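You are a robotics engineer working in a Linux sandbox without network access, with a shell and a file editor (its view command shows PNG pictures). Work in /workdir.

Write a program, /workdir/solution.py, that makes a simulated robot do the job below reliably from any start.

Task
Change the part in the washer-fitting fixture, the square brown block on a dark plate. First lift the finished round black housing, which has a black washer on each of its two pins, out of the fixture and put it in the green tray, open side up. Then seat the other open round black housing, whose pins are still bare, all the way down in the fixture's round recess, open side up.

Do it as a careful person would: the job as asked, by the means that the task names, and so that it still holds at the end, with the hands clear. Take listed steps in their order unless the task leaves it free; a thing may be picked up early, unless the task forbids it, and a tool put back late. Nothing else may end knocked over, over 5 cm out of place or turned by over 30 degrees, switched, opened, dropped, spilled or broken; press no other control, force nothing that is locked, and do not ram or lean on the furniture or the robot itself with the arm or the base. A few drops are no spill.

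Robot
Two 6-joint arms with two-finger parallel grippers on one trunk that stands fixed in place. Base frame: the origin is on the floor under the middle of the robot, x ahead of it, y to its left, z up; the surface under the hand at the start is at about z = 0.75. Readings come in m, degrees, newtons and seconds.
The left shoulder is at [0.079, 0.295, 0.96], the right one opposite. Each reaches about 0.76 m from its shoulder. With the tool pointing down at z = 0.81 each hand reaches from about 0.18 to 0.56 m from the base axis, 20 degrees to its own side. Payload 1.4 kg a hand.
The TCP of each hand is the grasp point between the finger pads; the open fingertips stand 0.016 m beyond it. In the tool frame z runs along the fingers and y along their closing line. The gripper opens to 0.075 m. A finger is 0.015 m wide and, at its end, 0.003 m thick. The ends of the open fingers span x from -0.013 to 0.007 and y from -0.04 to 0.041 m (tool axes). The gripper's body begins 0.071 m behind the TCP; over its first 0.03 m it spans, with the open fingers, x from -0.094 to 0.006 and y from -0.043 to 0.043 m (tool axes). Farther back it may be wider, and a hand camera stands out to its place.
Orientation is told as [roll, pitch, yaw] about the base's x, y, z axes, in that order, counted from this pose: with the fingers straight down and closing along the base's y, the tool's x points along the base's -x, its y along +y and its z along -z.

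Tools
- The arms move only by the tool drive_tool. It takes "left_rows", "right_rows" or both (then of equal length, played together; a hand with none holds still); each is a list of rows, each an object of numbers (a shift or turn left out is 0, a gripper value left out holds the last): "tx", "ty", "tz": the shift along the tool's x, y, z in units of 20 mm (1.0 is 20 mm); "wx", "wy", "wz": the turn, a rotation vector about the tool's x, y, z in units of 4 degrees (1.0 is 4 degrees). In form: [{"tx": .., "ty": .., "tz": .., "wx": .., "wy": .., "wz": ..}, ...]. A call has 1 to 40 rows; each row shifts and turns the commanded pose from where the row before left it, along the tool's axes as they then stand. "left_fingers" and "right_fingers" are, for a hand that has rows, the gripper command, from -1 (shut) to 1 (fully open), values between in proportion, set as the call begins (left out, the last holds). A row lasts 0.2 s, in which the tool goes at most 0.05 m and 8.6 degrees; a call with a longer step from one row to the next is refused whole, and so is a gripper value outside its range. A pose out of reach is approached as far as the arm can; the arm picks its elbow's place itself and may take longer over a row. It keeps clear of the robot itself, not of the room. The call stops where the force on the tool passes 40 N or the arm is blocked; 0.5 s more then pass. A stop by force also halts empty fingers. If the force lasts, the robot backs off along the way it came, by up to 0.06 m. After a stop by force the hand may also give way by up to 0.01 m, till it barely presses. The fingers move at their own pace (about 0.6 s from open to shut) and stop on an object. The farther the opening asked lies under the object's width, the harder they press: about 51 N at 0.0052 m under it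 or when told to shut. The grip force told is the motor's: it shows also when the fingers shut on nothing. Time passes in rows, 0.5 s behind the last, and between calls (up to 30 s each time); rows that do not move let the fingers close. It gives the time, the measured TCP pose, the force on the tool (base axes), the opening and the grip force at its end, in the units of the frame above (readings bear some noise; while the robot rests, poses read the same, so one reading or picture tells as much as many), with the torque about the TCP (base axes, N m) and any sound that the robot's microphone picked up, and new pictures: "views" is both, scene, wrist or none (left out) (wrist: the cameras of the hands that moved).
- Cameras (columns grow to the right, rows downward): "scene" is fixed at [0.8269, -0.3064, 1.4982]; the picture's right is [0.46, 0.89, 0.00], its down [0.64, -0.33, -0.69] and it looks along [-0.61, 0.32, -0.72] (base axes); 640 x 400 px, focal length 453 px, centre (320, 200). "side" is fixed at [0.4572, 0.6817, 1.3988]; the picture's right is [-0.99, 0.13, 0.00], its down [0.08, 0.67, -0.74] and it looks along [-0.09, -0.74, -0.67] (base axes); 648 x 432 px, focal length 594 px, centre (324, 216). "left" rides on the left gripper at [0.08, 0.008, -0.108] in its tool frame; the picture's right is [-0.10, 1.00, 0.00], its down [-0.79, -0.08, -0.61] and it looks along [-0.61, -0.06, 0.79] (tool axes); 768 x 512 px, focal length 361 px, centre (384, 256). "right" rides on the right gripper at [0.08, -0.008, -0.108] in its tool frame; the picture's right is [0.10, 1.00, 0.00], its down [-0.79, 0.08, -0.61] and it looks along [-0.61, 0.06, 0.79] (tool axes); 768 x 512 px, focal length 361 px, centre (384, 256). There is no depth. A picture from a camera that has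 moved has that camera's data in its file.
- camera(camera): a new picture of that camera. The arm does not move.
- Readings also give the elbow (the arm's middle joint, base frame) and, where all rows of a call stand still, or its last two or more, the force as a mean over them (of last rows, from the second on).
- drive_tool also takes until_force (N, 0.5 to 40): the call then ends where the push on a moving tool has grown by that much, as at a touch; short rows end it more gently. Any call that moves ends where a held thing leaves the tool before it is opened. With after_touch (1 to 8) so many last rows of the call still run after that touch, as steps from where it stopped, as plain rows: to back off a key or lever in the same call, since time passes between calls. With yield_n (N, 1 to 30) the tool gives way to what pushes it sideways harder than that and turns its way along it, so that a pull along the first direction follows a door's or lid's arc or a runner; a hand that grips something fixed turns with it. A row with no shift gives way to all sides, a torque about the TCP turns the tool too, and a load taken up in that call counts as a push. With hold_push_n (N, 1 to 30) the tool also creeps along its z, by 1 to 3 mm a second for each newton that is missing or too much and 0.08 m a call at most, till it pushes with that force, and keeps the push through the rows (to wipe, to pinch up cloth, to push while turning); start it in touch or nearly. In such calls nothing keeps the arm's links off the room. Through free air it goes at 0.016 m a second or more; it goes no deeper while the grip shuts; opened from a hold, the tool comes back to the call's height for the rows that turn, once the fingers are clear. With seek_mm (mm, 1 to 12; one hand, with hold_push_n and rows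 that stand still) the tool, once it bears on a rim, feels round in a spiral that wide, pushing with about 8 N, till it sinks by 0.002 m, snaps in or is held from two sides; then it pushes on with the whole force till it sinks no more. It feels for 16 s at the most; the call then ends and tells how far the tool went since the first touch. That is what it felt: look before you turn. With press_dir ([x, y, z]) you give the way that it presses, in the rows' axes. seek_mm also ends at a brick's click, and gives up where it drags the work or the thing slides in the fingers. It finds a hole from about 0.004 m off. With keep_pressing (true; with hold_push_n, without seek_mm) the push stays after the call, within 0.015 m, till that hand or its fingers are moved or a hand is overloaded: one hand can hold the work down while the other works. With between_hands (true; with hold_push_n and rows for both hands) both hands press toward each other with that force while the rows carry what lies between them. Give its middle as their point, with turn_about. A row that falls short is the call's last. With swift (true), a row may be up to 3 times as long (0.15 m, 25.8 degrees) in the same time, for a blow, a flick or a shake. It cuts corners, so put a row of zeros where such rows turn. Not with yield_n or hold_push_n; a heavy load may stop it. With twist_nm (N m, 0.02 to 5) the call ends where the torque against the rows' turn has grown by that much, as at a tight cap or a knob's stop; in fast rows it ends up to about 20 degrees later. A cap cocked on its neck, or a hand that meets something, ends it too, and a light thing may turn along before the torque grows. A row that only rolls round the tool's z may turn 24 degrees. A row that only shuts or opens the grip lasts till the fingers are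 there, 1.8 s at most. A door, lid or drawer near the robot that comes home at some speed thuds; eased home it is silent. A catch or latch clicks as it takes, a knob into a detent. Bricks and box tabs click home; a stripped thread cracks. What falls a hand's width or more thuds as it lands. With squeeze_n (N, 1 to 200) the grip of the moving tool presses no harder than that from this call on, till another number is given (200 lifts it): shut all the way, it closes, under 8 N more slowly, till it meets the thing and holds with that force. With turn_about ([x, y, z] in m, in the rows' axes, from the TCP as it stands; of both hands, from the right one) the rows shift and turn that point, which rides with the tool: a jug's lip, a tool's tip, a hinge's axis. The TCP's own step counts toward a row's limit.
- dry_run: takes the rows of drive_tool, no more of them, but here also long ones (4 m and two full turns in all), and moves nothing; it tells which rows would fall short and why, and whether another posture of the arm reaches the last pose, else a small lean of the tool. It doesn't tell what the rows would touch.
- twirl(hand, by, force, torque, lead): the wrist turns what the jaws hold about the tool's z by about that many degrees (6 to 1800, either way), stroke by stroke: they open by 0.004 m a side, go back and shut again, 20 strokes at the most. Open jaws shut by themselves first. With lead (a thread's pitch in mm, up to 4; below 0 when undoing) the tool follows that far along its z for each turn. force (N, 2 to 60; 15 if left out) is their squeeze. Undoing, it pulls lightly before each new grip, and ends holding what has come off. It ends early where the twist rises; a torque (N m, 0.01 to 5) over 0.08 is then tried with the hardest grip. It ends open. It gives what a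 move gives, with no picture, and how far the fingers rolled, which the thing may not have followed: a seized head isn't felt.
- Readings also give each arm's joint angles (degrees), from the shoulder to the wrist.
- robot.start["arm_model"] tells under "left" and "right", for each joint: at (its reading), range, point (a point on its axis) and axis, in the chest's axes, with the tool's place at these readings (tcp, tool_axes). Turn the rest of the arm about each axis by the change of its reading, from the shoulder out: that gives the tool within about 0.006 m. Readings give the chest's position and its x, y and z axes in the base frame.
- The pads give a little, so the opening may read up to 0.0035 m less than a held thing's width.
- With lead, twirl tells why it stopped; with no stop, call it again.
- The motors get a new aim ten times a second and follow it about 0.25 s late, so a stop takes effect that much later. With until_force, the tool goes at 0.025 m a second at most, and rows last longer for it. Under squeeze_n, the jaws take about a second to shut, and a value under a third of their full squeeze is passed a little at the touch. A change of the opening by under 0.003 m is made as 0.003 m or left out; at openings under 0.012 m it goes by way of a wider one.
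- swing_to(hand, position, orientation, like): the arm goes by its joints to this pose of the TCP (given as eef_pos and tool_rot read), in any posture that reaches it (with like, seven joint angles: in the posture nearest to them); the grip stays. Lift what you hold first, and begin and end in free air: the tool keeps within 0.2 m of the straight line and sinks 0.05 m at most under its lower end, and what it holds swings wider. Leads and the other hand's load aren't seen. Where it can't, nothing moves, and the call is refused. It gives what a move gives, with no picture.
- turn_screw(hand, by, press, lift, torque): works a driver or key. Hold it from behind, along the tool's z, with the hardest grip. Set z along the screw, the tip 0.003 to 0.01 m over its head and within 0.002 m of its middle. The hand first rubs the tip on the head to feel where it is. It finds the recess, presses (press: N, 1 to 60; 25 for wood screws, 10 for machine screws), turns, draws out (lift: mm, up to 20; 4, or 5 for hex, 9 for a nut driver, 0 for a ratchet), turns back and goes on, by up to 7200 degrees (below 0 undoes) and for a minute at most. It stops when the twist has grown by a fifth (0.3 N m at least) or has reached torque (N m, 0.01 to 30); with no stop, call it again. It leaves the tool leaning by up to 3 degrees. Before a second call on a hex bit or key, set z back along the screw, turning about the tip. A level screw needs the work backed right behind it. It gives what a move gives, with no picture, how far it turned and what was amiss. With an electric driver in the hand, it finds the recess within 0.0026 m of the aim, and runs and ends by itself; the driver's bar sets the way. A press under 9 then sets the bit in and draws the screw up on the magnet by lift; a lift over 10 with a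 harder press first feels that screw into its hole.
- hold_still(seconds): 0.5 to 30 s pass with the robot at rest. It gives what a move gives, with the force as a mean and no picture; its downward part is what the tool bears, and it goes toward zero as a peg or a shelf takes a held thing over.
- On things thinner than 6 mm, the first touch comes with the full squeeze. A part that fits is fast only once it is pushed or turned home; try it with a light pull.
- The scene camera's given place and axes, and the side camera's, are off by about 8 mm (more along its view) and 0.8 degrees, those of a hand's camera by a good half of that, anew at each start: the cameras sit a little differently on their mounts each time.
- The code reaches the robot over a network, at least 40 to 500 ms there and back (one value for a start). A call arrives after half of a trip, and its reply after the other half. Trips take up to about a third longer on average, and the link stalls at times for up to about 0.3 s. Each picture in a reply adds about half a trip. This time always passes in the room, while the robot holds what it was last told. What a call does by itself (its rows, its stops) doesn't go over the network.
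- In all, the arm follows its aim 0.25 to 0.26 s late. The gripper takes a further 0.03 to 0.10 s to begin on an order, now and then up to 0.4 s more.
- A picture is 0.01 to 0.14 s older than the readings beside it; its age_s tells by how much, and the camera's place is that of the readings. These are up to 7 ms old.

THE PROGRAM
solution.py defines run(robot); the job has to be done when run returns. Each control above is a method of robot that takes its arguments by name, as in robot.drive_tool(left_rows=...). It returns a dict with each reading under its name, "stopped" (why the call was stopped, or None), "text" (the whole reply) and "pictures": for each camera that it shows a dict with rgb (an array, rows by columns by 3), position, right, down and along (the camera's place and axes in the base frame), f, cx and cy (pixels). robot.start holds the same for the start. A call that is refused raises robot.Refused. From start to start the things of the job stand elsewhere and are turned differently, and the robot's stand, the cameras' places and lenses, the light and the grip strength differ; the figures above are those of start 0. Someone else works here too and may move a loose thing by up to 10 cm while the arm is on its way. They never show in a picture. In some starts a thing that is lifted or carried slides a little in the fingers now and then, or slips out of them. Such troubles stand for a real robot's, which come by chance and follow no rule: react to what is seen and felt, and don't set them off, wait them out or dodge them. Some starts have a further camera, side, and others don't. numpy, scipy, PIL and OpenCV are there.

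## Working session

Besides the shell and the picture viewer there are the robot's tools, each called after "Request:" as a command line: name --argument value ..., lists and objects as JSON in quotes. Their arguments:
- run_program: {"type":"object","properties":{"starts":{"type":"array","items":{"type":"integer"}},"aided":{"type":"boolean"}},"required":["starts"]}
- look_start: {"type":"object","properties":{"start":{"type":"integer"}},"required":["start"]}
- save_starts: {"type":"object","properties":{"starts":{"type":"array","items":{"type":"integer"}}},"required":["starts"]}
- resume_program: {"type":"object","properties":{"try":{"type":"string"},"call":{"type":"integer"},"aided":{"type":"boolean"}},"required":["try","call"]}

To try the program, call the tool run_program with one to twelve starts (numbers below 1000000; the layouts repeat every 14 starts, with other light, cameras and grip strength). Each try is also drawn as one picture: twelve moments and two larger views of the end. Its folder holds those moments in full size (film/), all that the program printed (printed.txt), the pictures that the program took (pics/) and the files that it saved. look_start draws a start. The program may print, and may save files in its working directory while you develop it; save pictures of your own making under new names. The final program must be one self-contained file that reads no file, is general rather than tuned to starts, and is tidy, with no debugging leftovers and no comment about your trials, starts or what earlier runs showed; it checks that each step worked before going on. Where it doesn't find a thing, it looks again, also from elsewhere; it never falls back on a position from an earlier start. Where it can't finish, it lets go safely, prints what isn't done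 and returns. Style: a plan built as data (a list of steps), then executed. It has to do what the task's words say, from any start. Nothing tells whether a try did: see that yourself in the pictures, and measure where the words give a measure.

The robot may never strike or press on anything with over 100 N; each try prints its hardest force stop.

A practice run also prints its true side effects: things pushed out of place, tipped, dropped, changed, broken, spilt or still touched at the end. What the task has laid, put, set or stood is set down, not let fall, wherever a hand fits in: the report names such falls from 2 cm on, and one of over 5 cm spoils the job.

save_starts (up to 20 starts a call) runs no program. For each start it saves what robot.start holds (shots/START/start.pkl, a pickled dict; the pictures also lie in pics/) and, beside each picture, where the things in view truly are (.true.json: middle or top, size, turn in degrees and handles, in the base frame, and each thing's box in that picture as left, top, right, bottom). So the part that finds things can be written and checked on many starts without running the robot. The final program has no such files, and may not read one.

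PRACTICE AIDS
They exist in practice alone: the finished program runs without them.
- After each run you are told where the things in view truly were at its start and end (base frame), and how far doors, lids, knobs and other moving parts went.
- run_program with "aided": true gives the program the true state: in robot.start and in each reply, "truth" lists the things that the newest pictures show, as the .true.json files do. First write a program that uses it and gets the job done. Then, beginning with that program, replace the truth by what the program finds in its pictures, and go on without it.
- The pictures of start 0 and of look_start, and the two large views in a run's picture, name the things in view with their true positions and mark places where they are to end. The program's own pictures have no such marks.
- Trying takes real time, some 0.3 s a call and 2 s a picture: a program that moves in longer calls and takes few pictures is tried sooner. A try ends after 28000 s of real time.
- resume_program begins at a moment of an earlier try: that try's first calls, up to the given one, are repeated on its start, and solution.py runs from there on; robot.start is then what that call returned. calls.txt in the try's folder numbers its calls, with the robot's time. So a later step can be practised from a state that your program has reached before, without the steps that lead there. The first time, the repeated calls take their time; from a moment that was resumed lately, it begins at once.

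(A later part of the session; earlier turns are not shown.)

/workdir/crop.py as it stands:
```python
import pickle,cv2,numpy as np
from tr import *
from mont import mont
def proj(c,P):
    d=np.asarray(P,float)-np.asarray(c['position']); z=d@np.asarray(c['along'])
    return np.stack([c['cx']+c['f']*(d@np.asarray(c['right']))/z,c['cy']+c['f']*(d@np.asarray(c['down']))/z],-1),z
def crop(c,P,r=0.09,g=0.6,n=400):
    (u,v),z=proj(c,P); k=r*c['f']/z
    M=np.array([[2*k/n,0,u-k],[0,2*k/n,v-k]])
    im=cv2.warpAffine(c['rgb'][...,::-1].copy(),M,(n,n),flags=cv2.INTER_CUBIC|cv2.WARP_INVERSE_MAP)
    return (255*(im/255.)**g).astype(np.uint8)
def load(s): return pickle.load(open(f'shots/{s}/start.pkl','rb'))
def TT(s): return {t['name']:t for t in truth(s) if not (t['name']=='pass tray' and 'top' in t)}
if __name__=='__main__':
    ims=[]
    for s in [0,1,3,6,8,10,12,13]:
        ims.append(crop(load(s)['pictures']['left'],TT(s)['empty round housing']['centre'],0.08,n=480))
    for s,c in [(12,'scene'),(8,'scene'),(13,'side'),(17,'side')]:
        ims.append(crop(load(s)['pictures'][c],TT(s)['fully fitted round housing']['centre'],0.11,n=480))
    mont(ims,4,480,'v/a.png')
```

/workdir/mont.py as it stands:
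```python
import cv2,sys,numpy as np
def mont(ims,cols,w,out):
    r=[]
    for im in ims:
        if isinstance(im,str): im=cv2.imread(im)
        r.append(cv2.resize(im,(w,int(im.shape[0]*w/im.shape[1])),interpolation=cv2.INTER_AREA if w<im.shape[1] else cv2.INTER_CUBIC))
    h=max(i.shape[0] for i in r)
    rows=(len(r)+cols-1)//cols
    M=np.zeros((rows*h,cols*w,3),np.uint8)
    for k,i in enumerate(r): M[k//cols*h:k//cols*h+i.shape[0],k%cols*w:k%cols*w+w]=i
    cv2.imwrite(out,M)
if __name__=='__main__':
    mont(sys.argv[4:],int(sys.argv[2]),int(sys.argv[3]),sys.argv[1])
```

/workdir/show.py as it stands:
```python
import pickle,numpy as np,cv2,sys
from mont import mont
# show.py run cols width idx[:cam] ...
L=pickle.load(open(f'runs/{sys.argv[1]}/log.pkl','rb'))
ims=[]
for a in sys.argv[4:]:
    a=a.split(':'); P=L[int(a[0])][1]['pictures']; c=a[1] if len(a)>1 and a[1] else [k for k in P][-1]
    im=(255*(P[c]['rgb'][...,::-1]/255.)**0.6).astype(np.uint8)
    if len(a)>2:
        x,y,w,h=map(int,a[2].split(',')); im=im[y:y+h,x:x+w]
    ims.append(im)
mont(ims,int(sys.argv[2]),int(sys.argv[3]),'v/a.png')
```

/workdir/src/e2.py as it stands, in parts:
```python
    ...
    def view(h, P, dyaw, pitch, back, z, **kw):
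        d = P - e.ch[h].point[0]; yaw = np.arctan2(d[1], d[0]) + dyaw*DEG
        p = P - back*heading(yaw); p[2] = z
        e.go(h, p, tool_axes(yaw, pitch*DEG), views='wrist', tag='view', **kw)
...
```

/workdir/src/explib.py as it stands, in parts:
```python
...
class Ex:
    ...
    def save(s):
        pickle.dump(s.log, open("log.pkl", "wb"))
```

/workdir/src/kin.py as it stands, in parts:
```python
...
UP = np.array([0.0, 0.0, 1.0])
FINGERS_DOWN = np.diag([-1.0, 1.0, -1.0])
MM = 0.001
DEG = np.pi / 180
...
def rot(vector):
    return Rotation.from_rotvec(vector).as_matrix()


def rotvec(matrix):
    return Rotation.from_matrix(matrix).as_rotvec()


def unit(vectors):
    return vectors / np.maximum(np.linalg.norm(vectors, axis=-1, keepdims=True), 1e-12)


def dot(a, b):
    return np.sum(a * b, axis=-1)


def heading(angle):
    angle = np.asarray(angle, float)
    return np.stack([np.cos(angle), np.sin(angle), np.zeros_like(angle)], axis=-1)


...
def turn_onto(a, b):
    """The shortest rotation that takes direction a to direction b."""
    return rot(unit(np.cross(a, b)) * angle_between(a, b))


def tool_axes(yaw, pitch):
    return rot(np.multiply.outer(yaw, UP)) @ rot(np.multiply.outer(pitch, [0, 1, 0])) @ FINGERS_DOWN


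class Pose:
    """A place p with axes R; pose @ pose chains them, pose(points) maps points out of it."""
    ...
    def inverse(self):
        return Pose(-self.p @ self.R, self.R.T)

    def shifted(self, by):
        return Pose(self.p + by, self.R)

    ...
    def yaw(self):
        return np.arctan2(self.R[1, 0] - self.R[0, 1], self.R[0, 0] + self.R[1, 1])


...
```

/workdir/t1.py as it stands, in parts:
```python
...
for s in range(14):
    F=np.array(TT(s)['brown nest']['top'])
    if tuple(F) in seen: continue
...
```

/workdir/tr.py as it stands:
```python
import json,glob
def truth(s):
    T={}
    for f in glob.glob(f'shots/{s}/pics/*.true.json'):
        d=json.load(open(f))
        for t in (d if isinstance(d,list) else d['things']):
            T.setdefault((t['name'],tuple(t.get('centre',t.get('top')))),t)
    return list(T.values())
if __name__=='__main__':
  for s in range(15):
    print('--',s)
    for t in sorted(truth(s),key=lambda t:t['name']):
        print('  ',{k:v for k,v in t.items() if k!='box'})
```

View /workdir/v/a.png

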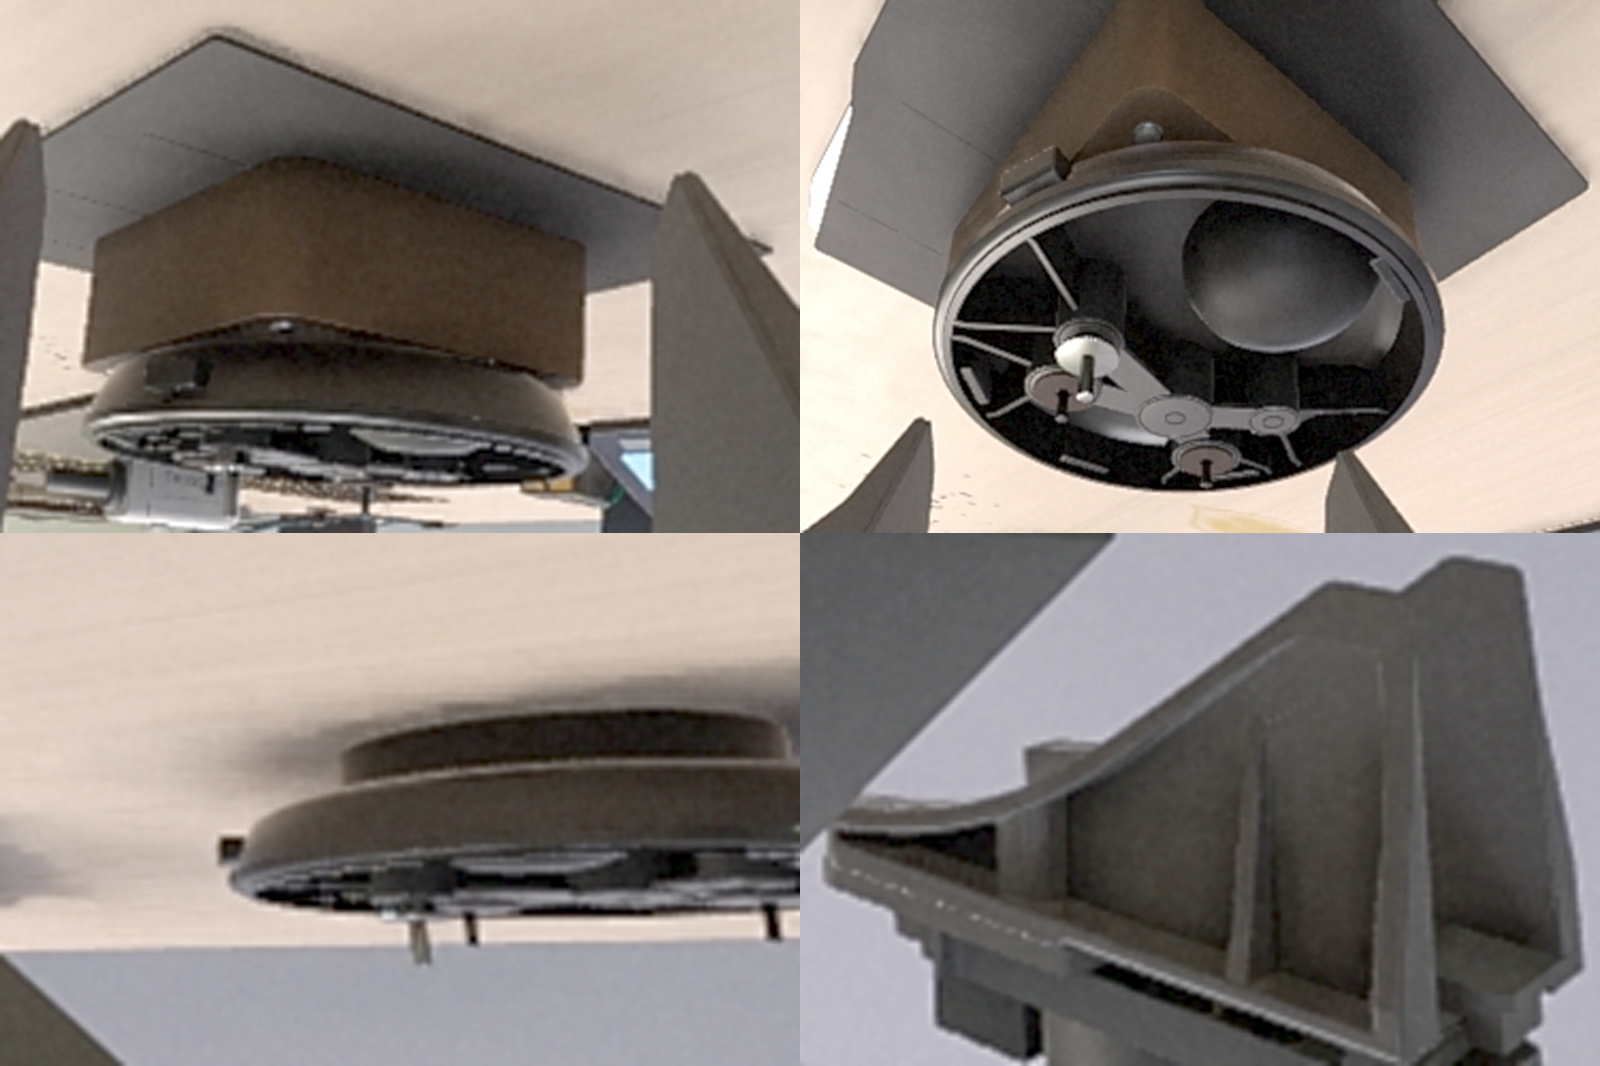

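```bash
cd /workdir; cat > t3.py <<'E'
exec(open('src/kin.py').read())
import pickle
from crop import load
from scipy.optimize import least_squares
np.set_printoptions(precision=1,suppress=True,linewidth=200)
def mount(r,h):
    c=r['pictures'][h]; T=Pose(r[h+'_eef_pos'],Rotation.from_euler('xyz',r[h+'_tool_rot'],degrees=True).as_matrix()@FINGERS_DOWN)
    return T.inverse()@Pose(c['position'],np.array([c['right'],c['down'],c['along']]).T)
D=[load(s) for s in range(20)]
M={}
for h in ('left','right'):
    ms=[mount(d,h) for d in D]; M[h]=Pose(np.mean([m.p for m in ms],0),Rotation.from_matrix([m.R for m in ms]).mean().as_matrix())
    print(h,M[h].p*1000,np.std([m.p for m in ms],0)*1000,np.round(M[h].R.T,4).tolist())
def pr(m,P):
    q=m.inverse()(P); return 360.9*q[...,:2]/q[...,2:]+[383.5,255.5]
def tips(rgb,m,P):
    g=cv2.resize(rgb.max(2),None,fx=4,fy=4,interpolation=cv2.INTER_CUBIC); out=[]
    for u,v in pr(m,P):
        x0,y0=int(u-40)*4,int(v-30)*4; w=g[y0:y0+280,x0:x0+320]
        lab,n=ndimage.label(w<120); ids=[i for i in np.unique(lab[-1]) if i]
        if len(ids)!=1: return None
        ys,xs=np.nonzero(lab==ids[0]); t=ys.min()
        if t==0 or np.ptp(xs[ys<t+40])>60: return None
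        out.append([(x0+xs[ys<t+8].mean()+.5)/4-.5,(y0+t)/4-.5])
    return np.array(out)
P=np.array([[0.007,-0.039,0.016],[0.007,0.039,0.016]])
E=[]
S=[(s,D[s],h) for s in range(20) for h in M]
for s,d,h in S:
    t=tips(d['pictures'][h]['rgb'],M[h],P)
    if t is None: continue
    r=least_squares(lambda x:(pr(M[h].shifted(x),P)-t).ravel(),np.zeros(3),x_scale=1e-3); E.append(r.x); print(s,h,r.x*1000,r.fun)
print(np.mean(E,0)*1000,np.std(E,0)*1000)
L=pickle.load(open('runs/003_start6/log.pkl','rb')); L0=pickle.load(open('runs/002_start0/log.pkl','rb'))
for h,rgb in (('right',np.max([L[i][1]['pictures']['right']['rgb'] for i in (0,2,3,4,6,7,8)],0)),('left',np.max([L0[i][1]['pictures']['left']['rgb'] for i in (0,1,3,4,5,6)],0))):
    t=tips(rgb,M[h],P); x=least_squares(lambda x:(pr(M[h].shifted(x),P)-t).ravel(),np.zeros(3),x_scale=1e-3).x; m=M[h].shifted(x); print(h,x*1000)
    g=rgb.max(2).astype(float)
    for k,sg in ((0,-1),(1,1)):
        u=t[k][0]; A=[];B=[]
        for dv in (3,8,16,30,45,60,80,100,120,140,160):
            v=int(t[k][1]+dv); a=b=int(round(u))
            while g[v,a-1]<135:a-=1
            while g[v,b+1]<135:b+=1
            u=(a+b)/2; a-=(135-g[v,a])/(g[v,a-1]-g[v,a]); b+=(135-g[v,b])/(g[v,b+1]-g[v,b])
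            ui,uo=(b,a) if sg<0 else (a,b)
            r=m.R@[(ui-383.5)/360.9,(v-255.5)/360.9,1]; A.append((m.p+r*(sg*0.0375-m.p[1])/r[1])[[0,2]])
            r=m.R@[(uo-383.5)/360.9,(v-255.5)/360.9,1]; B.append((m.p+r*(0.0065-m.p[0])/r[0])[[1,2]]*[sg,1]-[0.0375,0])
        print(' inner xz',*(np.array(A)*1000)); print(' outer yz',*(np.array(B)*1000))
E
python3 t3.py
```

```text
left [  79.8    7.9 -109.1] [0.5 0.3 0.3] [[-0.0976, 0.9952, 0.0004], [-0.7871, -0.077, -0.6119], [-0.609, -0.06, 0.7909]]
right [  79.9   -7.4 -107.8] [1.  1.4 0.2] [[0.0974, 0.9952, 0.0], [-0.7871, 0.077, -0.6121], [-0.6091, 0.0596, 0.7908]]
nan nan
numpy/_core/fromnumeric.py:3860: RuntimeWarning: Mean of empty slice.
  return _methods._mean(a, axis=axis, dtype=dtype,
numpy/_core/_methods.py:144: RuntimeWarning: invalid value encountered in scalar divide
  ret = ret.dtype.type(ret / rcount)
numpy/_core/_methods.py:222: RuntimeWarning: Degrees of freedom <= 0 for slice
  ret = _var(a, axis=axis, dtype=dtype, out=out, ddof=ddof,
numpy/_core/_methods.py:180: RuntimeWarning: invalid value encountered in divide
  arrmean = um.true_divide(arrmean, div, out=arrmean,
numpy/_core/_methods.py:214: RuntimeWarning: invalid value encountered in scalar divide
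  ret = ret.dtype.type(ret / rcount)
Traceback (most recent call last):
  File "/workdir/t3.py", line 36, in <module>
    t=tips(rgb,M[h],P); x=least_squares(lambda x:(pr(M[h].shifted(x),P)-t).ravel(),np.zeros(3),x_scale=1e-3).x; m=M[h].shifted(x); print(h,x*1000)
                          ~~~~~~~~~~~~~^^^^^^^^^^^^^^^^^^^^^^^^^^^^^^^^^^^^^^^^^^^^^^^^^^^^^^^^^^^^^^^^^^^^^
  File "/workdir/t3.py", line 36, in <lambda>
    t=tips(rgb,M[h],P); x=least_squares(lambda x:(pr(M[h].shifted(x),P)-t).ravel(),np.zeros(3),x_scale=1e-3).x; m=M[h].shifted(x); print(h,x*1000)
                                                  ~~~~~~~~~~~~~~~~~~~~~^~
TypeError: unsupported operand type(s) for -: 'float' and 'NoneType'
```

```bash
cd /workdir; sed -i 's/>60: return None/>85: return None/; s/; print(s,h,r.x\*1000,r.fun)/; print(s,h[0],r.x*1000,round(abs(r.fun).max(),1),end=" | ")/' t3.py; python3 t3.py 2>&1 | tail -20 | cut -c1-1500; python3 show.py 003_start6 3 400 2::270,180,50,50 2::460,195,50,50 9::365,190,50,50
```

```text
left [  79.8    7.9 -109.1] [0.5 0.3 0.3] [[-0.0976, 0.9952, 0.0004], [-0.7871, -0.077, -0.6119], [-0.609, -0.06, 0.7909]]
right [  79.9   -7.4 -107.8] [1.  1.4 0.2] [[0.0974, 0.9952, 0.0], [-0.7871, 0.077, -0.6121], [-0.6091, 0.0596, 0.7908]]
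1 r [ 2.9  4.2 -0.3] 0.0 | 4 l [-2.8 -0.3  7.9] 1.3 | 4 r [-5.9 -2.7  2.7] 0.2 | 7 r [-3.9  0.3  3.3] 0.4 | 8 l [3.7 0.9 0.5] 0.6 | 13 l [ 5.3  2.9 -5.6] 0.5 | 15 r [-4.5 -0.3  5.8] 0.2 | 16 l [ 5.2 -3.9 -4.1] 0.2 | 18 r [ 5.  -4.5 -8.5] 0.0 | [ 0.6 -0.4  0.2] [4.4 2.8 5.1]
right [-3.4 -1.   0.3]
 inner xz [ 5.5 16.5] [ 3.2 16.6] [-0.7 17.1] [-6.3 15.5] [-10.4  10.7] [-14.8   6.6] [-19.8   0.2] [-24.   -6.8] [-28.2 -13.3] [-31.9 -19.8] [-35.7 -25.9]
 outer yz [ 2.6 14.2] [ 3.4 10.2] [4.4 4.3] [ 6.1 -5.1] [  8.5 -14.2] [ 11.9 -22.4] [ 16.  -31.9] [ 19.5 -40.2] [ 22.3 -47.4] [ 23.1 -53.6] [ 23.1 -59.1]
 inner xz [ 6.1 15.7] [ 3.8 15.6] [ 0.  15.5] [-5.1 13. ] [-9.4  8.4] [-13.6   3.9] [-18.3  -2.8] [-22.9  -9.3] [-26.9 -16. ] [-31.7 -21.6] [-35.  -28.1]
 outer yz [ 3.5 15.6] [ 4.1 12. ] [5.1 6.5] [ 6.6 -2.4] [  8.4 -10.9] [ 11.6 -18.4] [ 15.3 -27.4] [ 18.7 -35.4] [ 21.8 -42.5] [ 24.4 -48.9] [ 25.9 -54.8]
left [ 4.6 -4.8  4.3]
 inner xz [ 5.6 15.9] [ 2.9 16.2] [-1. 16.] [-6.4 13.4] [-10.4   8.4] [-15.    4.2] [-19.7  -2.7] [-23.9  -9.5] [-28.2 -16. ] [-32.5 -22. ] [-36.2 -28.2]
 outer yz [ 3.1 15. ] [ 3.7 11.6] [4.7 6.4] [ 6.2 -2. ] [  7.7 -10.1] [ 10.6 -17.4] [ 14.2 -26.1] [ 17.6 -33.9] [ 20.5 -40.9] [ 23.1 -47.2] [ 25.3 -53. ]
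 inner xz [ 5.3 17.5] [ 2.7 17.9] [-0.7 17.2] [-6.4 15.4] [-11.1  11.4] [-15.2   6.7] [-19.9  -0.1] [-23.8  -7.3] [-27.9 -13.9] [-32. -20.] [-35.4 -26.4]
 outer yz [ 2.7 15.1] [ 3.4 11.4] [4.4 5.8] [ 6.  -3.2] [  8.  -11.8] [ 11.2 -19.7] [ 15.2 -29. ] [ 18.6 -37.2] [ 21.6 -44.3] [ 23.2 -50.6] [ 23.2 -56.1]
```

View /workdir/v/a.png

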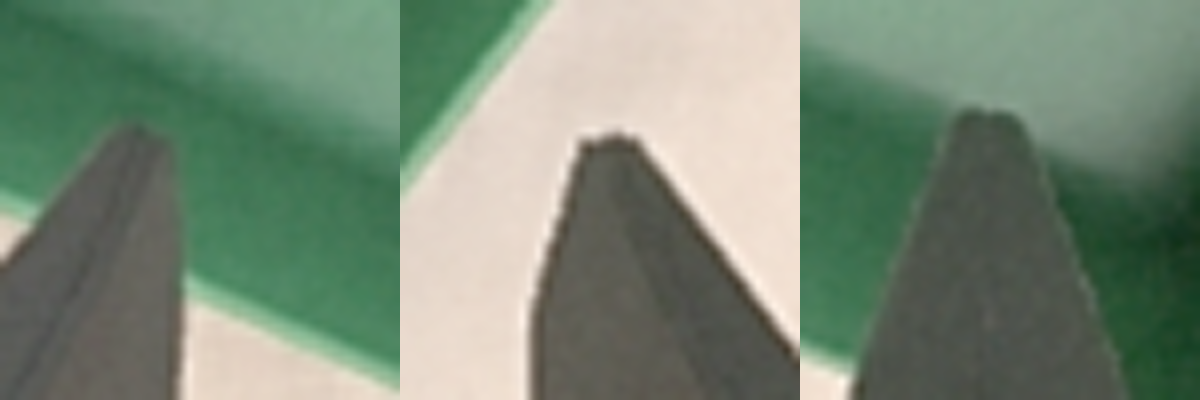

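```bash
cd /workdir; cat > src/vis.py <<'E'


# ---------------------------------------------------------------- what the things look like
# An edge is a row [point, direction]; its dark side lies to the left, seen from above.

def polyline(corners, step, closed=False):
    corners = np.asarray(corners, float)
    rows = []
    for a, b in zip(corners, np.roll(corners, -1, axis=0) if closed else corners[1:]):
        n = max(1, round(np.linalg.norm(b - a) / step))
        rows += [np.r_[a + (b - a) * (k + 0.5) / n, unit(b - a)] for k in range(n)]
    return np.array(rows)


def circle(centre, radius, count, dark_inside=True):
    out = heading(np.arange(count) * 2 * np.pi / count)
    return np.hstack([centre + radius * out, np.cross(UP, out) * (1 if dark_inside else -1)])


def bright_bar(a, b, width):
    side = unit(np.cross(UP, b - a)) * width / 2
    return np.vstack([polyline([a + side, b + side], 4 * MM), polyline([b - side, a - side], 4 * MM)])


class Housing:
    """A shallow bowl on a round foot. Its frame lies in the middle of the foot's underside."""
    tone = "grey"
    WALL, RIM, BEAD = 58 * MM, 35 * MM, 2.5 * MM
    BOSSES = MM * np.array([[-28.9, 20.7, 35, 9.4], [21.1, 20.7, 35, 8.7], [-28.8, -4.3, 35, 6.5],
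                            [27.2, 2.1, 39.7, 6.8], [-8.5, 12.1, 35, 9.6]])
    RIBS = [(0, 162), (0, 127), (1, 61.4), (1, 27), (2, -154), (2, 171), (3, 21.6), (3, -13)]
    CLIPS = [149.3, 99.4, 47.4, -100.2]

    def __init__(self):
        parts = [circle(boss[:3], boss[3], 14, dark_inside=False) for boss in self.BOSSES]
        for index, angle in self.RIBS:
            boss, end = self.BOSSES[index], 55.4 * MM * heading(angle * DEG)
            along = unit((end - boss[:3]) * [1, 1, 0])
            begin = boss[:3] * [1, 1, 0] + along * (boss[3] + 2 * MM)
            parts.append(bright_bar(begin + 32 * MM * UP, end - 4 * MM * along + 32 * MM * UP, 1.4 * MM))
        for angle in self.CLIPS:
            middle, along = 53.4 * MM * heading(angle * DEG) + 32.2 * MM * UP, heading((angle + 90) * DEG)
            parts.append(bright_bar(middle - 6 * MM * along, middle + 6 * MM * along, 2.4 * MM))
        self.inside = np.vstack(parts)

    def rim(self, eye, count=60):
        bead = circle((self.RIM - self.BEAD) * UP, self.WALL, count)
        bead[:, :3] += self.BEAD * unit(np.cross(bead[:, 3:], eye - bead[:, :3]))
        return np.vstack([bead, circle(self.RIM * UP, self.WALL - self.BEAD, count)])

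    def innards(self, eye):
        return self.inside

    def edges(self, eye):
        return np.vstack([self.rim(eye, 90), self.inside])


HOUSING = Housing()

FINGER = MM * np.array([[-35.6, 0, -27.1], [-27.8, 0, -14.8], [-14.7, 0, 5.3], [-5, 0, 15.3], [0, 0, 16.3],
                        [6.5, 0, 16], [6.5, 2.7, 16], [6.5, 4.6, 5.7], [6.5, 8.1, -11.7],
                        [6.5, 21.5, -43.8], [6.5, 24.4, -55.7]])


def finger_outlines(opening):
    one = FINGER + [0, opening / 2, 0]
    return one[::-1], one * [1, -1, 1]


# ---------------------------------------------------------------- pictures

class Picture:
    DIRECTIONS = 12

    def __init__(self, shot, camera=None):
        self.rgb = np.asarray(shot["rgb"], np.float32)
        self.camera = camera or stated_camera(shot)
        self.focal, self.centre = shot["f"], np.array([shot["cx"], shot["cy"]]) - 0.5
        self.clear = np.zeros(self.rgb.shape[:2], np.uint8)
        self.clear[3:-3, 3:-3] = 1
        self.slopes, self.distances = {}, {}

    def project(self, points):
        local = (points - self.camera.p) @ self.camera.R
        return self.focal * local[..., :2] / np.maximum(local[..., 2:], 0.005) + self.centre

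    def cover(self, corners, margin=9):
        outline = np.round(self.project(corners)).astype(np.int32)
        cv2.fillPoly(self.clear, [outline], 0)
        cv2.polylines(self.clear, [outline], True, 0, margin)

    def slope(self, tone):
        """The gradient of a tone, scaled so that 1 is the faintest edge worth the name."""
        if tone not in self.slopes:
            red, green, blue = cv2.split(cv2.GaussianBlur(self.rgb, (0, 0), 0.8))
            image = {"grey": lambda: np.sqrt((red + green + blue) / 3 + 8) * 7,
                     "green": lambda: np.log((red + 20) / (green + 20)) * 35}[tone]()
            self.slopes[tone] = np.dstack([cv2.Sobel(image, cv2.CV_32F, 1, 0), cv2.Sobel(image, cv2.CV_32F, 0, 1)]) / 8
        return self.slopes[tone]

    def distance(self, tone):
        """For each direction of the gradient, how far each pixel is from such an edge."""
        if tone not in self.distances:
            gx, gy = cv2.split(self.slope(tone))
            edge = cv2.Canny((gx * 100).astype(np.int16), (gy * 100).astype(np.int16), 100, 190, L2gradient=True) > 0
            sector = np.arctan2(gy, gx) * self.DIRECTIONS / (2 * np.pi)
            self.distances[tone] = np.array([
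                cv2.distanceTransform(np.uint8(~(edge & ((sector - k + 1) % self.DIRECTIONS < 2))), cv2.DIST_L2, 3)
                for k in range(self.DIRECTIONS)])
        return self.distances[tone]

    def trace(self, points, directions):
        """Edges as pixels, with normals toward their bright side and whether they are in plain view."""
        pixels = self.project(points)
        along = unit(self.project(points + MM * directions) - pixels)
        index = np.clip(np.round(pixels), 0, np.array(self.clear.shape[::-1]) - 1).astype(int)
        return pixels, along[..., ::-1] * [-1, 1], index, self.clear[index[..., 1], index[..., 0]] > 0

    def agreement(self, tone, edges, places, axes, reach):
        """For many poses at once, the share of the edges that the picture shows within reach pixels."""
        turned = np.swapaxes(axes, 1, 2)
        _, normals, index, seen = self.trace(edges[:, :3] @ turned + places[:, None], edges[:, 3:] @ turned)
        sector = np.round(np.arctan2(normals[..., 1], normals[..., 0]) * self.DIRECTIONS / (2 * np.pi)).astype(int)
        away = self.distance(tone)[sector % self.DIRECTIONS, index[..., 1], index[..., 0]]
        hits = np.maximum(0, 1 - (away / reach) ** 2) * seen
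        return hits.sum(axis=1) / np.maximum(seen.sum(axis=1), 0.6 * len(edges))

    def eye(self, pose):
        return pose.inverse()(self.camera.p)

    def score(self, tone, model, pose):
        return self.agreement(tone, model(self.eye(pose)), pose.p[None], pose.R[None], 2.5)[0]

    def search(self, tone, model, guess, spread, keep=4):
        """The best few poses round a guess; spread holds three shifts and three turns."""
        edges, spread = model(self.eye(guess)), np.asarray(spread, float)
        middle = edges[:, :3].mean(axis=0)
        pixel = np.linalg.norm(guess(middle) - self.camera.p) / self.focal
        lever = np.repeat([1, np.linalg.norm(edges[:, :3] - middle, axis=1).mean()], 3)
        chance = np.random.default_rng(0)
        moves = chance.normal(size=(2500, 6)) * spread
        moves[0] = 0
        for reach in (7.0, 5.0, 4.0, 3.0, 2.5):
            axes = rot(moves[:, 3:]) @ guess.R
            places = guess(middle) + moves[:, :3] - axes @ middle
            merit = self.agreement(tone, edges, places, axes, reach) - 0.004 * np.sum((moves / spread) ** 2, axis=1)
            best = []
            while len(best) < 24:
                best.append(np.argmax(merit))
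                merit[np.linalg.norm((moves - moves[best[-1]]) * lever, axis=1) < reach * pixel] = -np.inf
            scatter = chance.normal(size=(40, 24, 6)) * np.minimum(0.6 * spread, 0.7 * reach * pixel / lever)
            scatter[0] = 0
            moves = (moves[best] + scatter).reshape(-1, 6)
        return [Pose(places[i], axes[i]) for i in best[:keep]]

    def refine(self, tone, model, pose, guess, spread, reaches=(4, 3, 2, 2, 2)):
        """Draws a pose onto the nearest edges, held loosely to the guess."""
        spread = np.asarray(spread, float)
        for reach in reaches:
            edges = model(self.eye(pose))
            middle = edges[:, :3].mean(axis=0)
            points, pivot = pose(edges[:, :3]), pose(middle)
            pixels, normals, _, seen = self.trace(points, edges[:, 3:] @ pose.R.T)
            offsets = np.arange(-reach - 0.25, reach + 0.3, 0.25)
            where = (pixels[:, None] + normals[:, None] * offsets[:, None]).astype(np.float32)
            rise = dot(cv2.remap(self.slope(tone), where, None, cv2.INTER_CUBIC), normals[:, None])
            inner = rise[:, 1:-1]
            peaks = (inner > 1) & (inner >= rise[:, :-2]) & (inner >= rise[:, 2:])
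            merit = peaks * np.sqrt(np.abs(inner)) * np.exp(-(offsets[1:-1] / reach) ** 2)
            gaps = offsets[1:-1][merit.argmax(axis=1)]
            trust = seen * np.minimum(merit.max(axis=1) / 1.5, 1)
            motions = [axis for axis in np.eye(3)] + [np.cross(axis, points - pivot) for axis in np.eye(3)]
            rates = np.stack([dot(self.project(points + 1e-5 * m) - pixels, normals) * 1e5 for m in motions], axis=1)
            pull = np.r_[guess(middle) - pivot, rotvec(guess.R @ pose.R.T)] / spread ** 2
            move = np.zeros(6)
            for _ in range(4):
                weighted = rates.T * (trust / (1 + ((gaps - rates @ move) / (0.3 * reach)) ** 2) / (0.5 * reach) ** 2)
                move = np.linalg.solve(weighted @ rates + np.diag(spread ** -2), weighted @ gaps + pull)
            axes = rot(move[3:]) @ pose.R
            pose = Pose(pivot + move[:3] - axes @ middle, axes)
        return pose

    def fit(self, tone, model, guess, spread):
        poses = [self.refine(tone, model, pose, guess, spread) for pose in self.search(tone, model, guess, spread)]
        return max(((self.score(tone, model, pose), pose) for pose in poses), key=lambda found: found[0])


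def stated_camera(shot):
    axes = np.transpose([shot["right"], shot["down"], shot["along"]])
    return Pose(shot["position"], Rotation.from_matrix(axes).as_matrix())


def spread(sideways, height, tilt, yaw):
    """Uncertainty of a pose, from mm and degrees."""
    return np.array([sideways * MM, sideways * MM, height * MM, tilt * DEG, tilt * DEG, yaw * DEG])


def fit_housing(picture, guess, doubt):
    """Fits the rim, then finds how the bosses and ribs are turned, then fits everything."""
    found = []
    for pose in picture.search("grey", HOUSING.rim, guess, np.r_[doubt[:5], 1e-4]):
        pose = picture.refine("grey", HOUSING.rim, pose, guess, np.r_[doubt[:5], 1e-4])
        axes = pose.R @ rot(np.outer(np.arange(0, 360, 1.5) * DEG, UP))
        merit = picture.agreement("grey", HOUSING.inside, np.tile(pose.p, (len(axes), 1)), axes, 3.0)
        spin = pose.R.T @ axes[np.argmax(merit)]
        pose = picture.refine("grey", HOUSING.edges, Pose(pose.p, pose.R @ spin), Pose(guess.p, guess.R @ spin), np.r_[doubt[:5], 0.2])
        found.append((picture.score("grey", HOUSING.edges, pose), pose))
    return max(found, key=lambda each: each[0])
E
cat > dv.py <<'E'
import pickle,time,json
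exec(open('src/kin.py').read()); exec(open('src/vis.py').read())
from mont import mont
np.set_printoptions(precision=1,suppress=True,linewidth=200)
def LL(n): return pickle.load(open(f'runs/{n}/log.pkl','rb'))
def tool(r,h): return Pose(r[h+'_eef_pos'],Rotation.from_euler('xyz',r[h+'_tool_rot'],degrees=True).as_matrix()@FINGERS_DOWN)
def tpose(T,name):
    for t in T:
        if t['name']==name and ('centre' in t or name=='brown nest'):
            if name=='brown nest': return Pose([*t['top'][:2],0.75],rot(UP*t['yaw']*DEG))
            return Pose([*t['centre'][:2],t['foot_top_z'][0]],rot(UP*t['yaw']*DEG))
def draw(pic,items,size=500,pad=15,txt=''):
    pts=[pic.project(p(m(pic.eye(p))[:,:3])) for m,p in items]; a=np.vstack(pts)
    lo=np.clip(a.min(0)-pad,-20,800); w=min(np.max(a.max(0)+pad-lo),800); k=size/w
    im=cv2.warpAffine(pic.rgb[...,::-1].copy(),np.array([[k,0,-k*lo[0]],[0,k,-k*lo[1]]]),(size,size),flags=cv2.INTER_CUBIC)
    im=(255*(np.clip(im,0,255)/255)**0.55).astype(np.uint8)
    for q,c in zip(pts,[(0,0,255),(0,255,0),(255,0,0),(0,255,255)]):
        for u in (q-lo)*k: cv2.circle(im,(int(u[0]*8),int(u[1]*8)),9,c,-1,cv2.LINE_AA,3)
    cv2.putText(im,txt,(4,16),0,0.55,(255,0,255),2)
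    return im
E
cat > t4.py <<'E'
from dv import *
ims=[]
for run,ids in (('002_start0',(1,4,6,7)),('003_start6',(1,3,4,5,10,11)),('003_start7',(1,3,4,5,10,11))):
    L=LL(run); M={}
    for h in ('left','right'):
      for tag,r in L:
        if h not in r['pictures'] or h+'_eef_pos' not in r: continue
        pic=Picture(r['pictures'][h]); T=tool(r,h); w=r[h+'_grip_width']
        E=np.vstack([polyline(o,2.5*MM) for o in finger_outlines(w)])
        s,P=pic.fit('grey',lambda e:E,T,spread(5,5,.5,.5))
        m=P.inverse()@pic.camera; M.setdefault(h,m); d=T.inverse()@P
        if run[-1]=='6':print(h,w,'%.2f'%s,d.p*1000,rotvec(d.R)/DEG)
    for i in ids:
        r=L[i][1]; h=list(r['pictures'])[0]; pic=Picture(r['pictures'][h]); T=pic.camera@M[h].inverse()
        for o in finger_outlines(r[h+'_grip_width']): pic.cover(T(o))
        G=tpose(r['truth'],'empty round housing' if i==1 or run[-1]=='0' else 'fully fitted round housing')
        t=time.time(); s,P=fit_housing(pic,G,spread(15,8,4,1))
        print(run,i,h,'%.2f %.2f t%.1f'%(s,pic.score('grey',HOUSING.innards,P),time.time()-t),(P.p-G.p)*1000,rotvec(P.R@G.R.T)/DEG)
        ims.append(draw(pic,[(HOUSING.edges,P)],600))
mont([ims[k] for k in (0,3,5,6,9,13)],3,600,'v/a.png')
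E
python3 t4.py
```

```text
002_start0 1 left 0.83 0.72 t0.3 [-6.1  7.9 14.2] [-0.6  2.9  0.5]
002_start0 4 left 0.88 0.85 t0.3 [-2.2 10.5  7.8] [1.5 4.  1.1]
002_start0 6 left 0.80 0.78 t0.3 [-9.3 10.   4.6] [0.7 5.1 0.7]
002_start0 7 left 0.75 0.76 t0.3 [-12.9  12.5  -5.9] [0.2 4.3 0.7]
left 0.075 0.58 [ 0.2  1.6 -3.6] [-0.5 -0.4  0.1]
left 0.075 0.87 [ 0.3  1.4 -3.8] [-0.4 -0.3  0.2]
left 0.075 0.76 [-0.1  1.3 -4.3] [-0.6 -0.5 -0. ]
left 0.075 0.87 [-0.8  1.5 -4. ] [-0.6 -0.6  0.1]
right 0.075 0.71 [ 3.1  2.6 -0.5] [ 0.1 -0.  -0.2]
right 0.075 0.86 [ 2.8  2.5 -0.6] [ 0.1 -0.1 -0.2]
right 0.075 0.83 [ 2.2  2.2 -0.3] [0.3 0.  0.1]
right 0.075 0.90 [2.2 1.9 0.5] [ 0.1 -0.  -0.1]
right 0.03 0.77 [ 2.9  1.8 -1.7] [-0.  -0.6 -0.2]
right 0.0747 0.83 [2.2 2.  0.5] [ 0.3 -0.1  0. ]
right 0.0747 0.83 [2.4 1.9 0.5] [ 0.2 -0.1 -0.1]
right 0.0747 0.88 [2.3 2.1 0.6] [ 0.2 -0.1  0. ]
right 0.0 0.39 [ 2.3  3.3 -1.5] [-0.8 -0.1 -0.1]
003_start6 1 left 0.87 0.84 t0.3 [ 6.7 11.6  5. ] [ 3.4 -3.6 -2.2]
003_start6 3 right 0.72 0.75 t0.3 [-2.5 15.1 12.2] [ 2.  -4.1  0.7]
003_start6 4 right 0.73 0.71 t0.4 [-3.2 15.6 10.9] [ 2.2 -4.2  0.4]
003_start6 5 right 0.71 0.70 t0.3 [-3.5 15.3 10.7] [ 2.3 -4.2  0.1]
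003_start6 10 left 0.71 0.69 t0.4 [ 4.  -9.9 18.4] [ 0.4 -6.  -1.1]
003_start6 11 left 0.72 0.70 t0.4 [  1.3 -12.5  17.2] [-0.4 -6.1 -1.7]
003_start7 1 left 0.87 0.80 t0.4 [-5.2  5.3 -2.6] [2.2 1.7 0.6]
003_start7 3 right 0.67 0.65 t0.4 [ -8.4 -11.4  -2.6] [-2.   0.6  1.1]
003_start7 4 right 0.68 0.65 t0.4 [-7.4 -9.3 -4. ] [-1.6  0.6  1.2]
003_start7 5 right 0.66 0.64 t0.4 [-6.9 -9.6 -4.3] [-1.4  0.7  1. ]
003_start7 10 left 0.71 0.72 t0.4 [-0.5  6.3 -4.5] [ 2.2 -0.2  0.9]
003_start7 11 left 0.66 0.65 t0.4 [ 0.3  3.6 -3.6] [ 1.4  0.6 -0.1]
```

View /workdir/v/a.png

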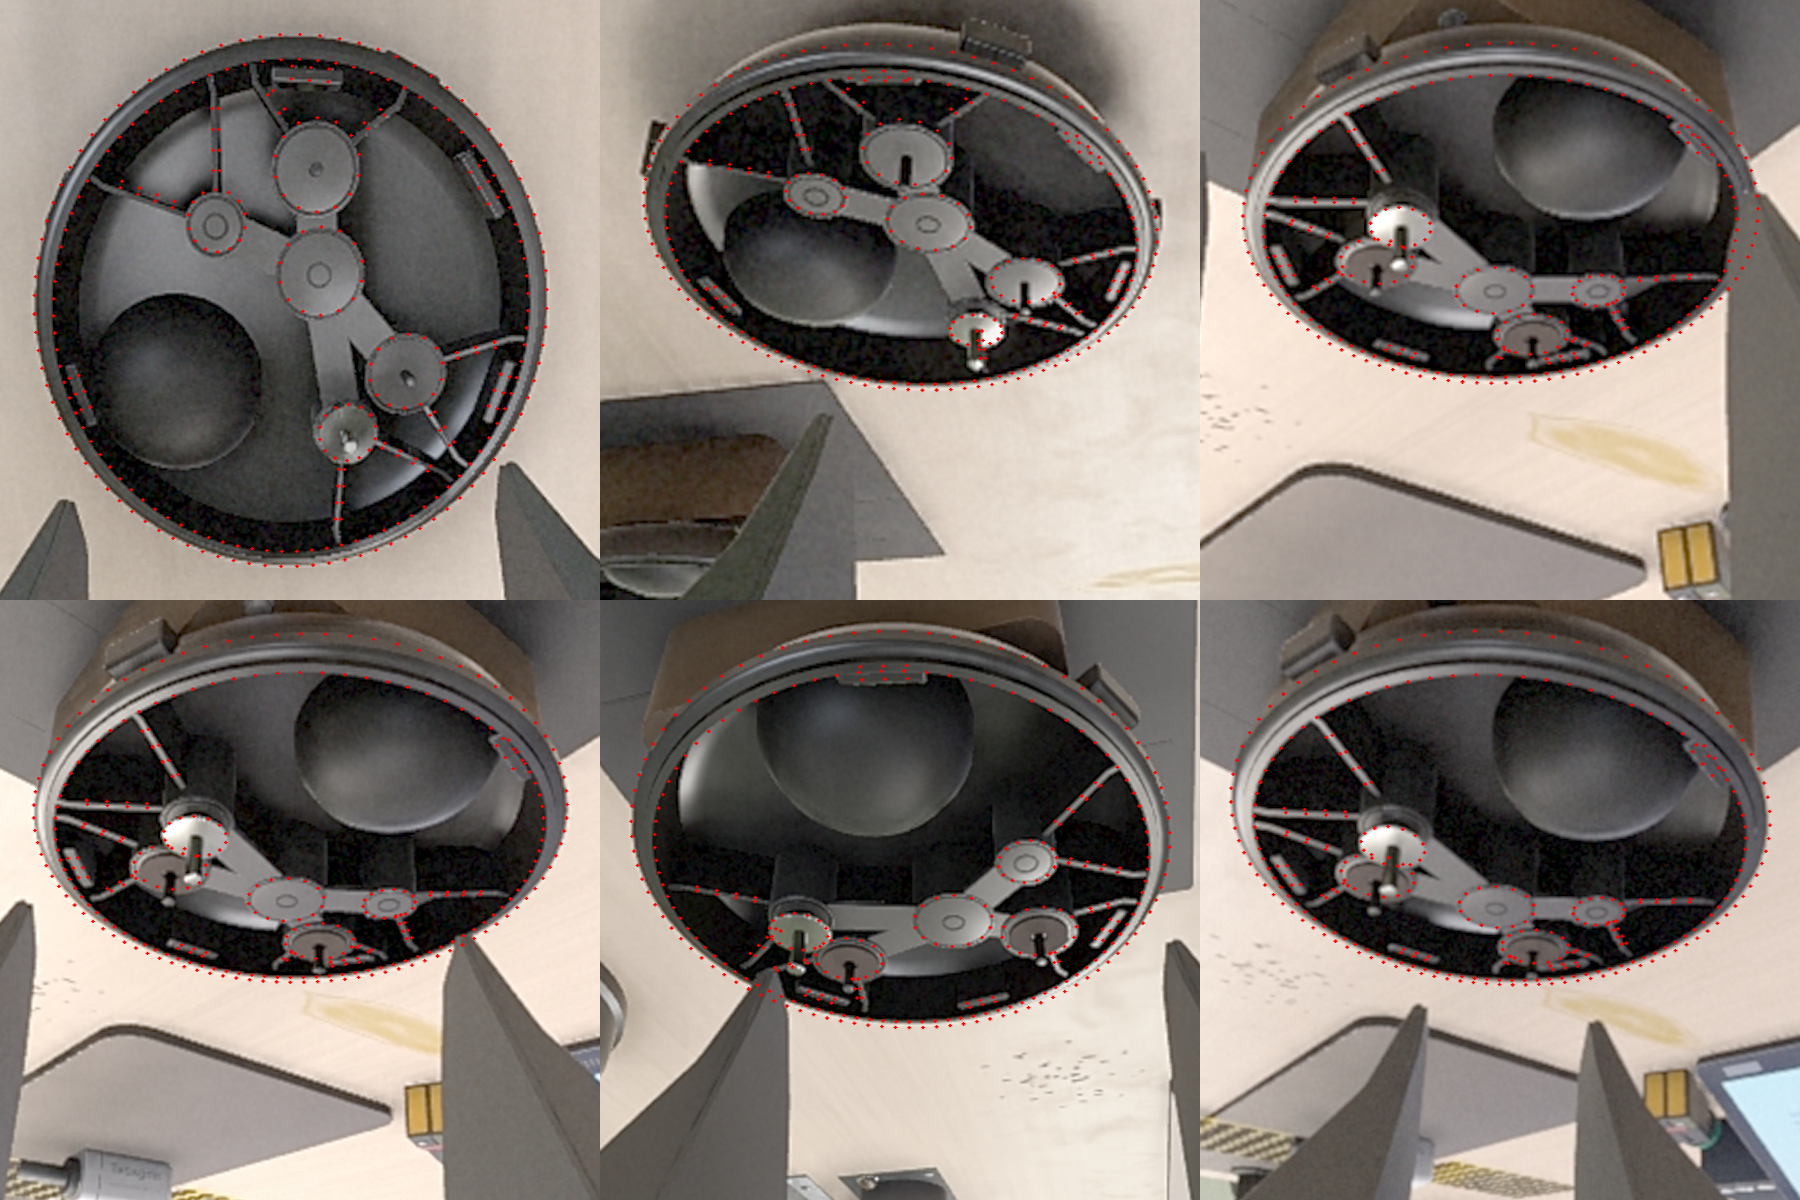

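```bash
cd /workdir; cat > src/e3.py <<'E'

def run(robot):
    e = Ex(robot)
    g = lambda n: np.array(e.T[n]['centre'])
    M = {}; D = {h: np.eye(3) for h in ('left','right')}
    def view(h, P, dyaw, pitch, back, z, **kw):
        d = P - e.ch[h].point[0]; yaw = np.arctan2(d[1], d[0]) + dyaw*DEG
        p = P - back*heading(yaw); p[2] = z
        e.go(h, p, tool_axes(yaw, pitch*DEG), views='wrist', tag='view', **kw)
    def calib(h):
        pic=Picture(e.last['pictures'][h]); E=np.vstack([polyline(o,2.5*MM) for o in finger_outlines(0.075)])
        s,P=pic.fit('grey',lambda e:E,e.pose(h),spread(5,5,.5,.5)); M[h]=P.inverse()@pic.camera; print('calib',s)
    def true(h): return e.pose(h)@Pose(R=D[h])
    def go(h, P, **kw): return e.go(h, P.p, P.R@D[h].T, **kw)
    def see(h, G, level=True):
        pic=Picture(e.last['pictures'][h], true(h)@M[h])
        for o in finger_outlines(e.last[h+'_grip_width']): pic.cover(true(h)(o))
        s,P=fit_housing(pic,G,spread(12,8,4,1)); rel=true(h).inverse()@P
        print('   seen %.2f'%s,P.p*1000,rotvec(turn_onto(UP,P.R[:,2]))/DEG,'yaw %.1f'%(P.yaw()/DEG),'tcp in housing',rel.inverse().p*1000, [(t['centre'],t['tilt'],t['yaw']) for t in e.last['truth'] if 'round housing' in t['name'] and np.linalg.norm(t['centre']-P.p)<0.07])
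        if level: D[h]=D[h]@true(h).R.T@turn_onto(P.R[:,2],UP)@true(h).R
        return true(h)@rel
    def grip(phi, sd, pitch, z): return Pose(0.058*heading(phi*DEG)+z*UP, tool_axes((phi+sd*90)*DEG,pitch*DEG))
    try:
        H='empty round housing'; F='fully fitted round housing'; F0=g(F)
        view('left', g(H), 0, 0, 0.0, 0.89); calib('left')
        h='right'
        view(h, g(F), 0, -22, 0.08, 0.89); calib(h)
        P=see(h,Pose(g(F)-0.025*UP))
        G=grip(-128,-1,-27,0.036)
        go(h,(P@G).shifted(0.04*UP),views='wrist',fingers=-0.35,still=1); P=see(h,P)
        go(h,(P@G).shifted(0.022*UP),views='wrist',step=0.008); P=see(h,P)
        go(h,(P@G),views='wrist',step=0.008); P=see(h,P)
        go(h,true(h),views='both',fingers=-1,still=4); P=see(h,P,False)
        go(h,true(h).shifted(0.045*UP),views='both',step=0.008); P=see(h,true(h)@G.inverse(),False)
        rel=P.inverse()@true(h); T=g('pass tray')
        Q=Pose([T[0],T[1],0.82],rot(UP*(P.yaw()-40*DEG)))
        go(h,Q@rel,views='both',step=0.015); P=see(h,true(h)@rel.inverse(),False)
        go(h,(Q@rel).shifted(-0.05*UP),views='wrist',step=0.01); P=see(h,true(h)@rel.inverse(),False)
        for k in range(6):
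            go(h,true(h).shifted(-0.005*UP),views='wrist',step=0.003,still=2); P=see(h,true(h)@rel.inverse(),False)
        go(h,true(h),views='both',fingers=-0.6,still=3); P=see(h,P,False)
        go(h,true(h).shifted(0.08*UP),views='wrist',step=0.01); P=see(h,P,False)
        view('left', F0, 0, -10, 0.1, 0.9)
        view('left', F0, 0, -12, 0.04, 0.85)
        view('left', F0, 50, -12, 0.04, 0.85)
        view('left', F0, -50, -12, 0.04, 0.85)
        view('left', F0, 0, -32, 0.07, 0.85)
        view('left', g(H), 0, 0, 0.0, 0.89)
        view('right', F0, 0, -15, 0.08, 0.89, fingers=1)
        view('right', F0, 30, -20, 0.05, 0.85)
    finally:
        e.save()
E
cat src/kin.py src/vis.py src/explib.py src/e3.py > solution.py
```

```text
(no output)
```

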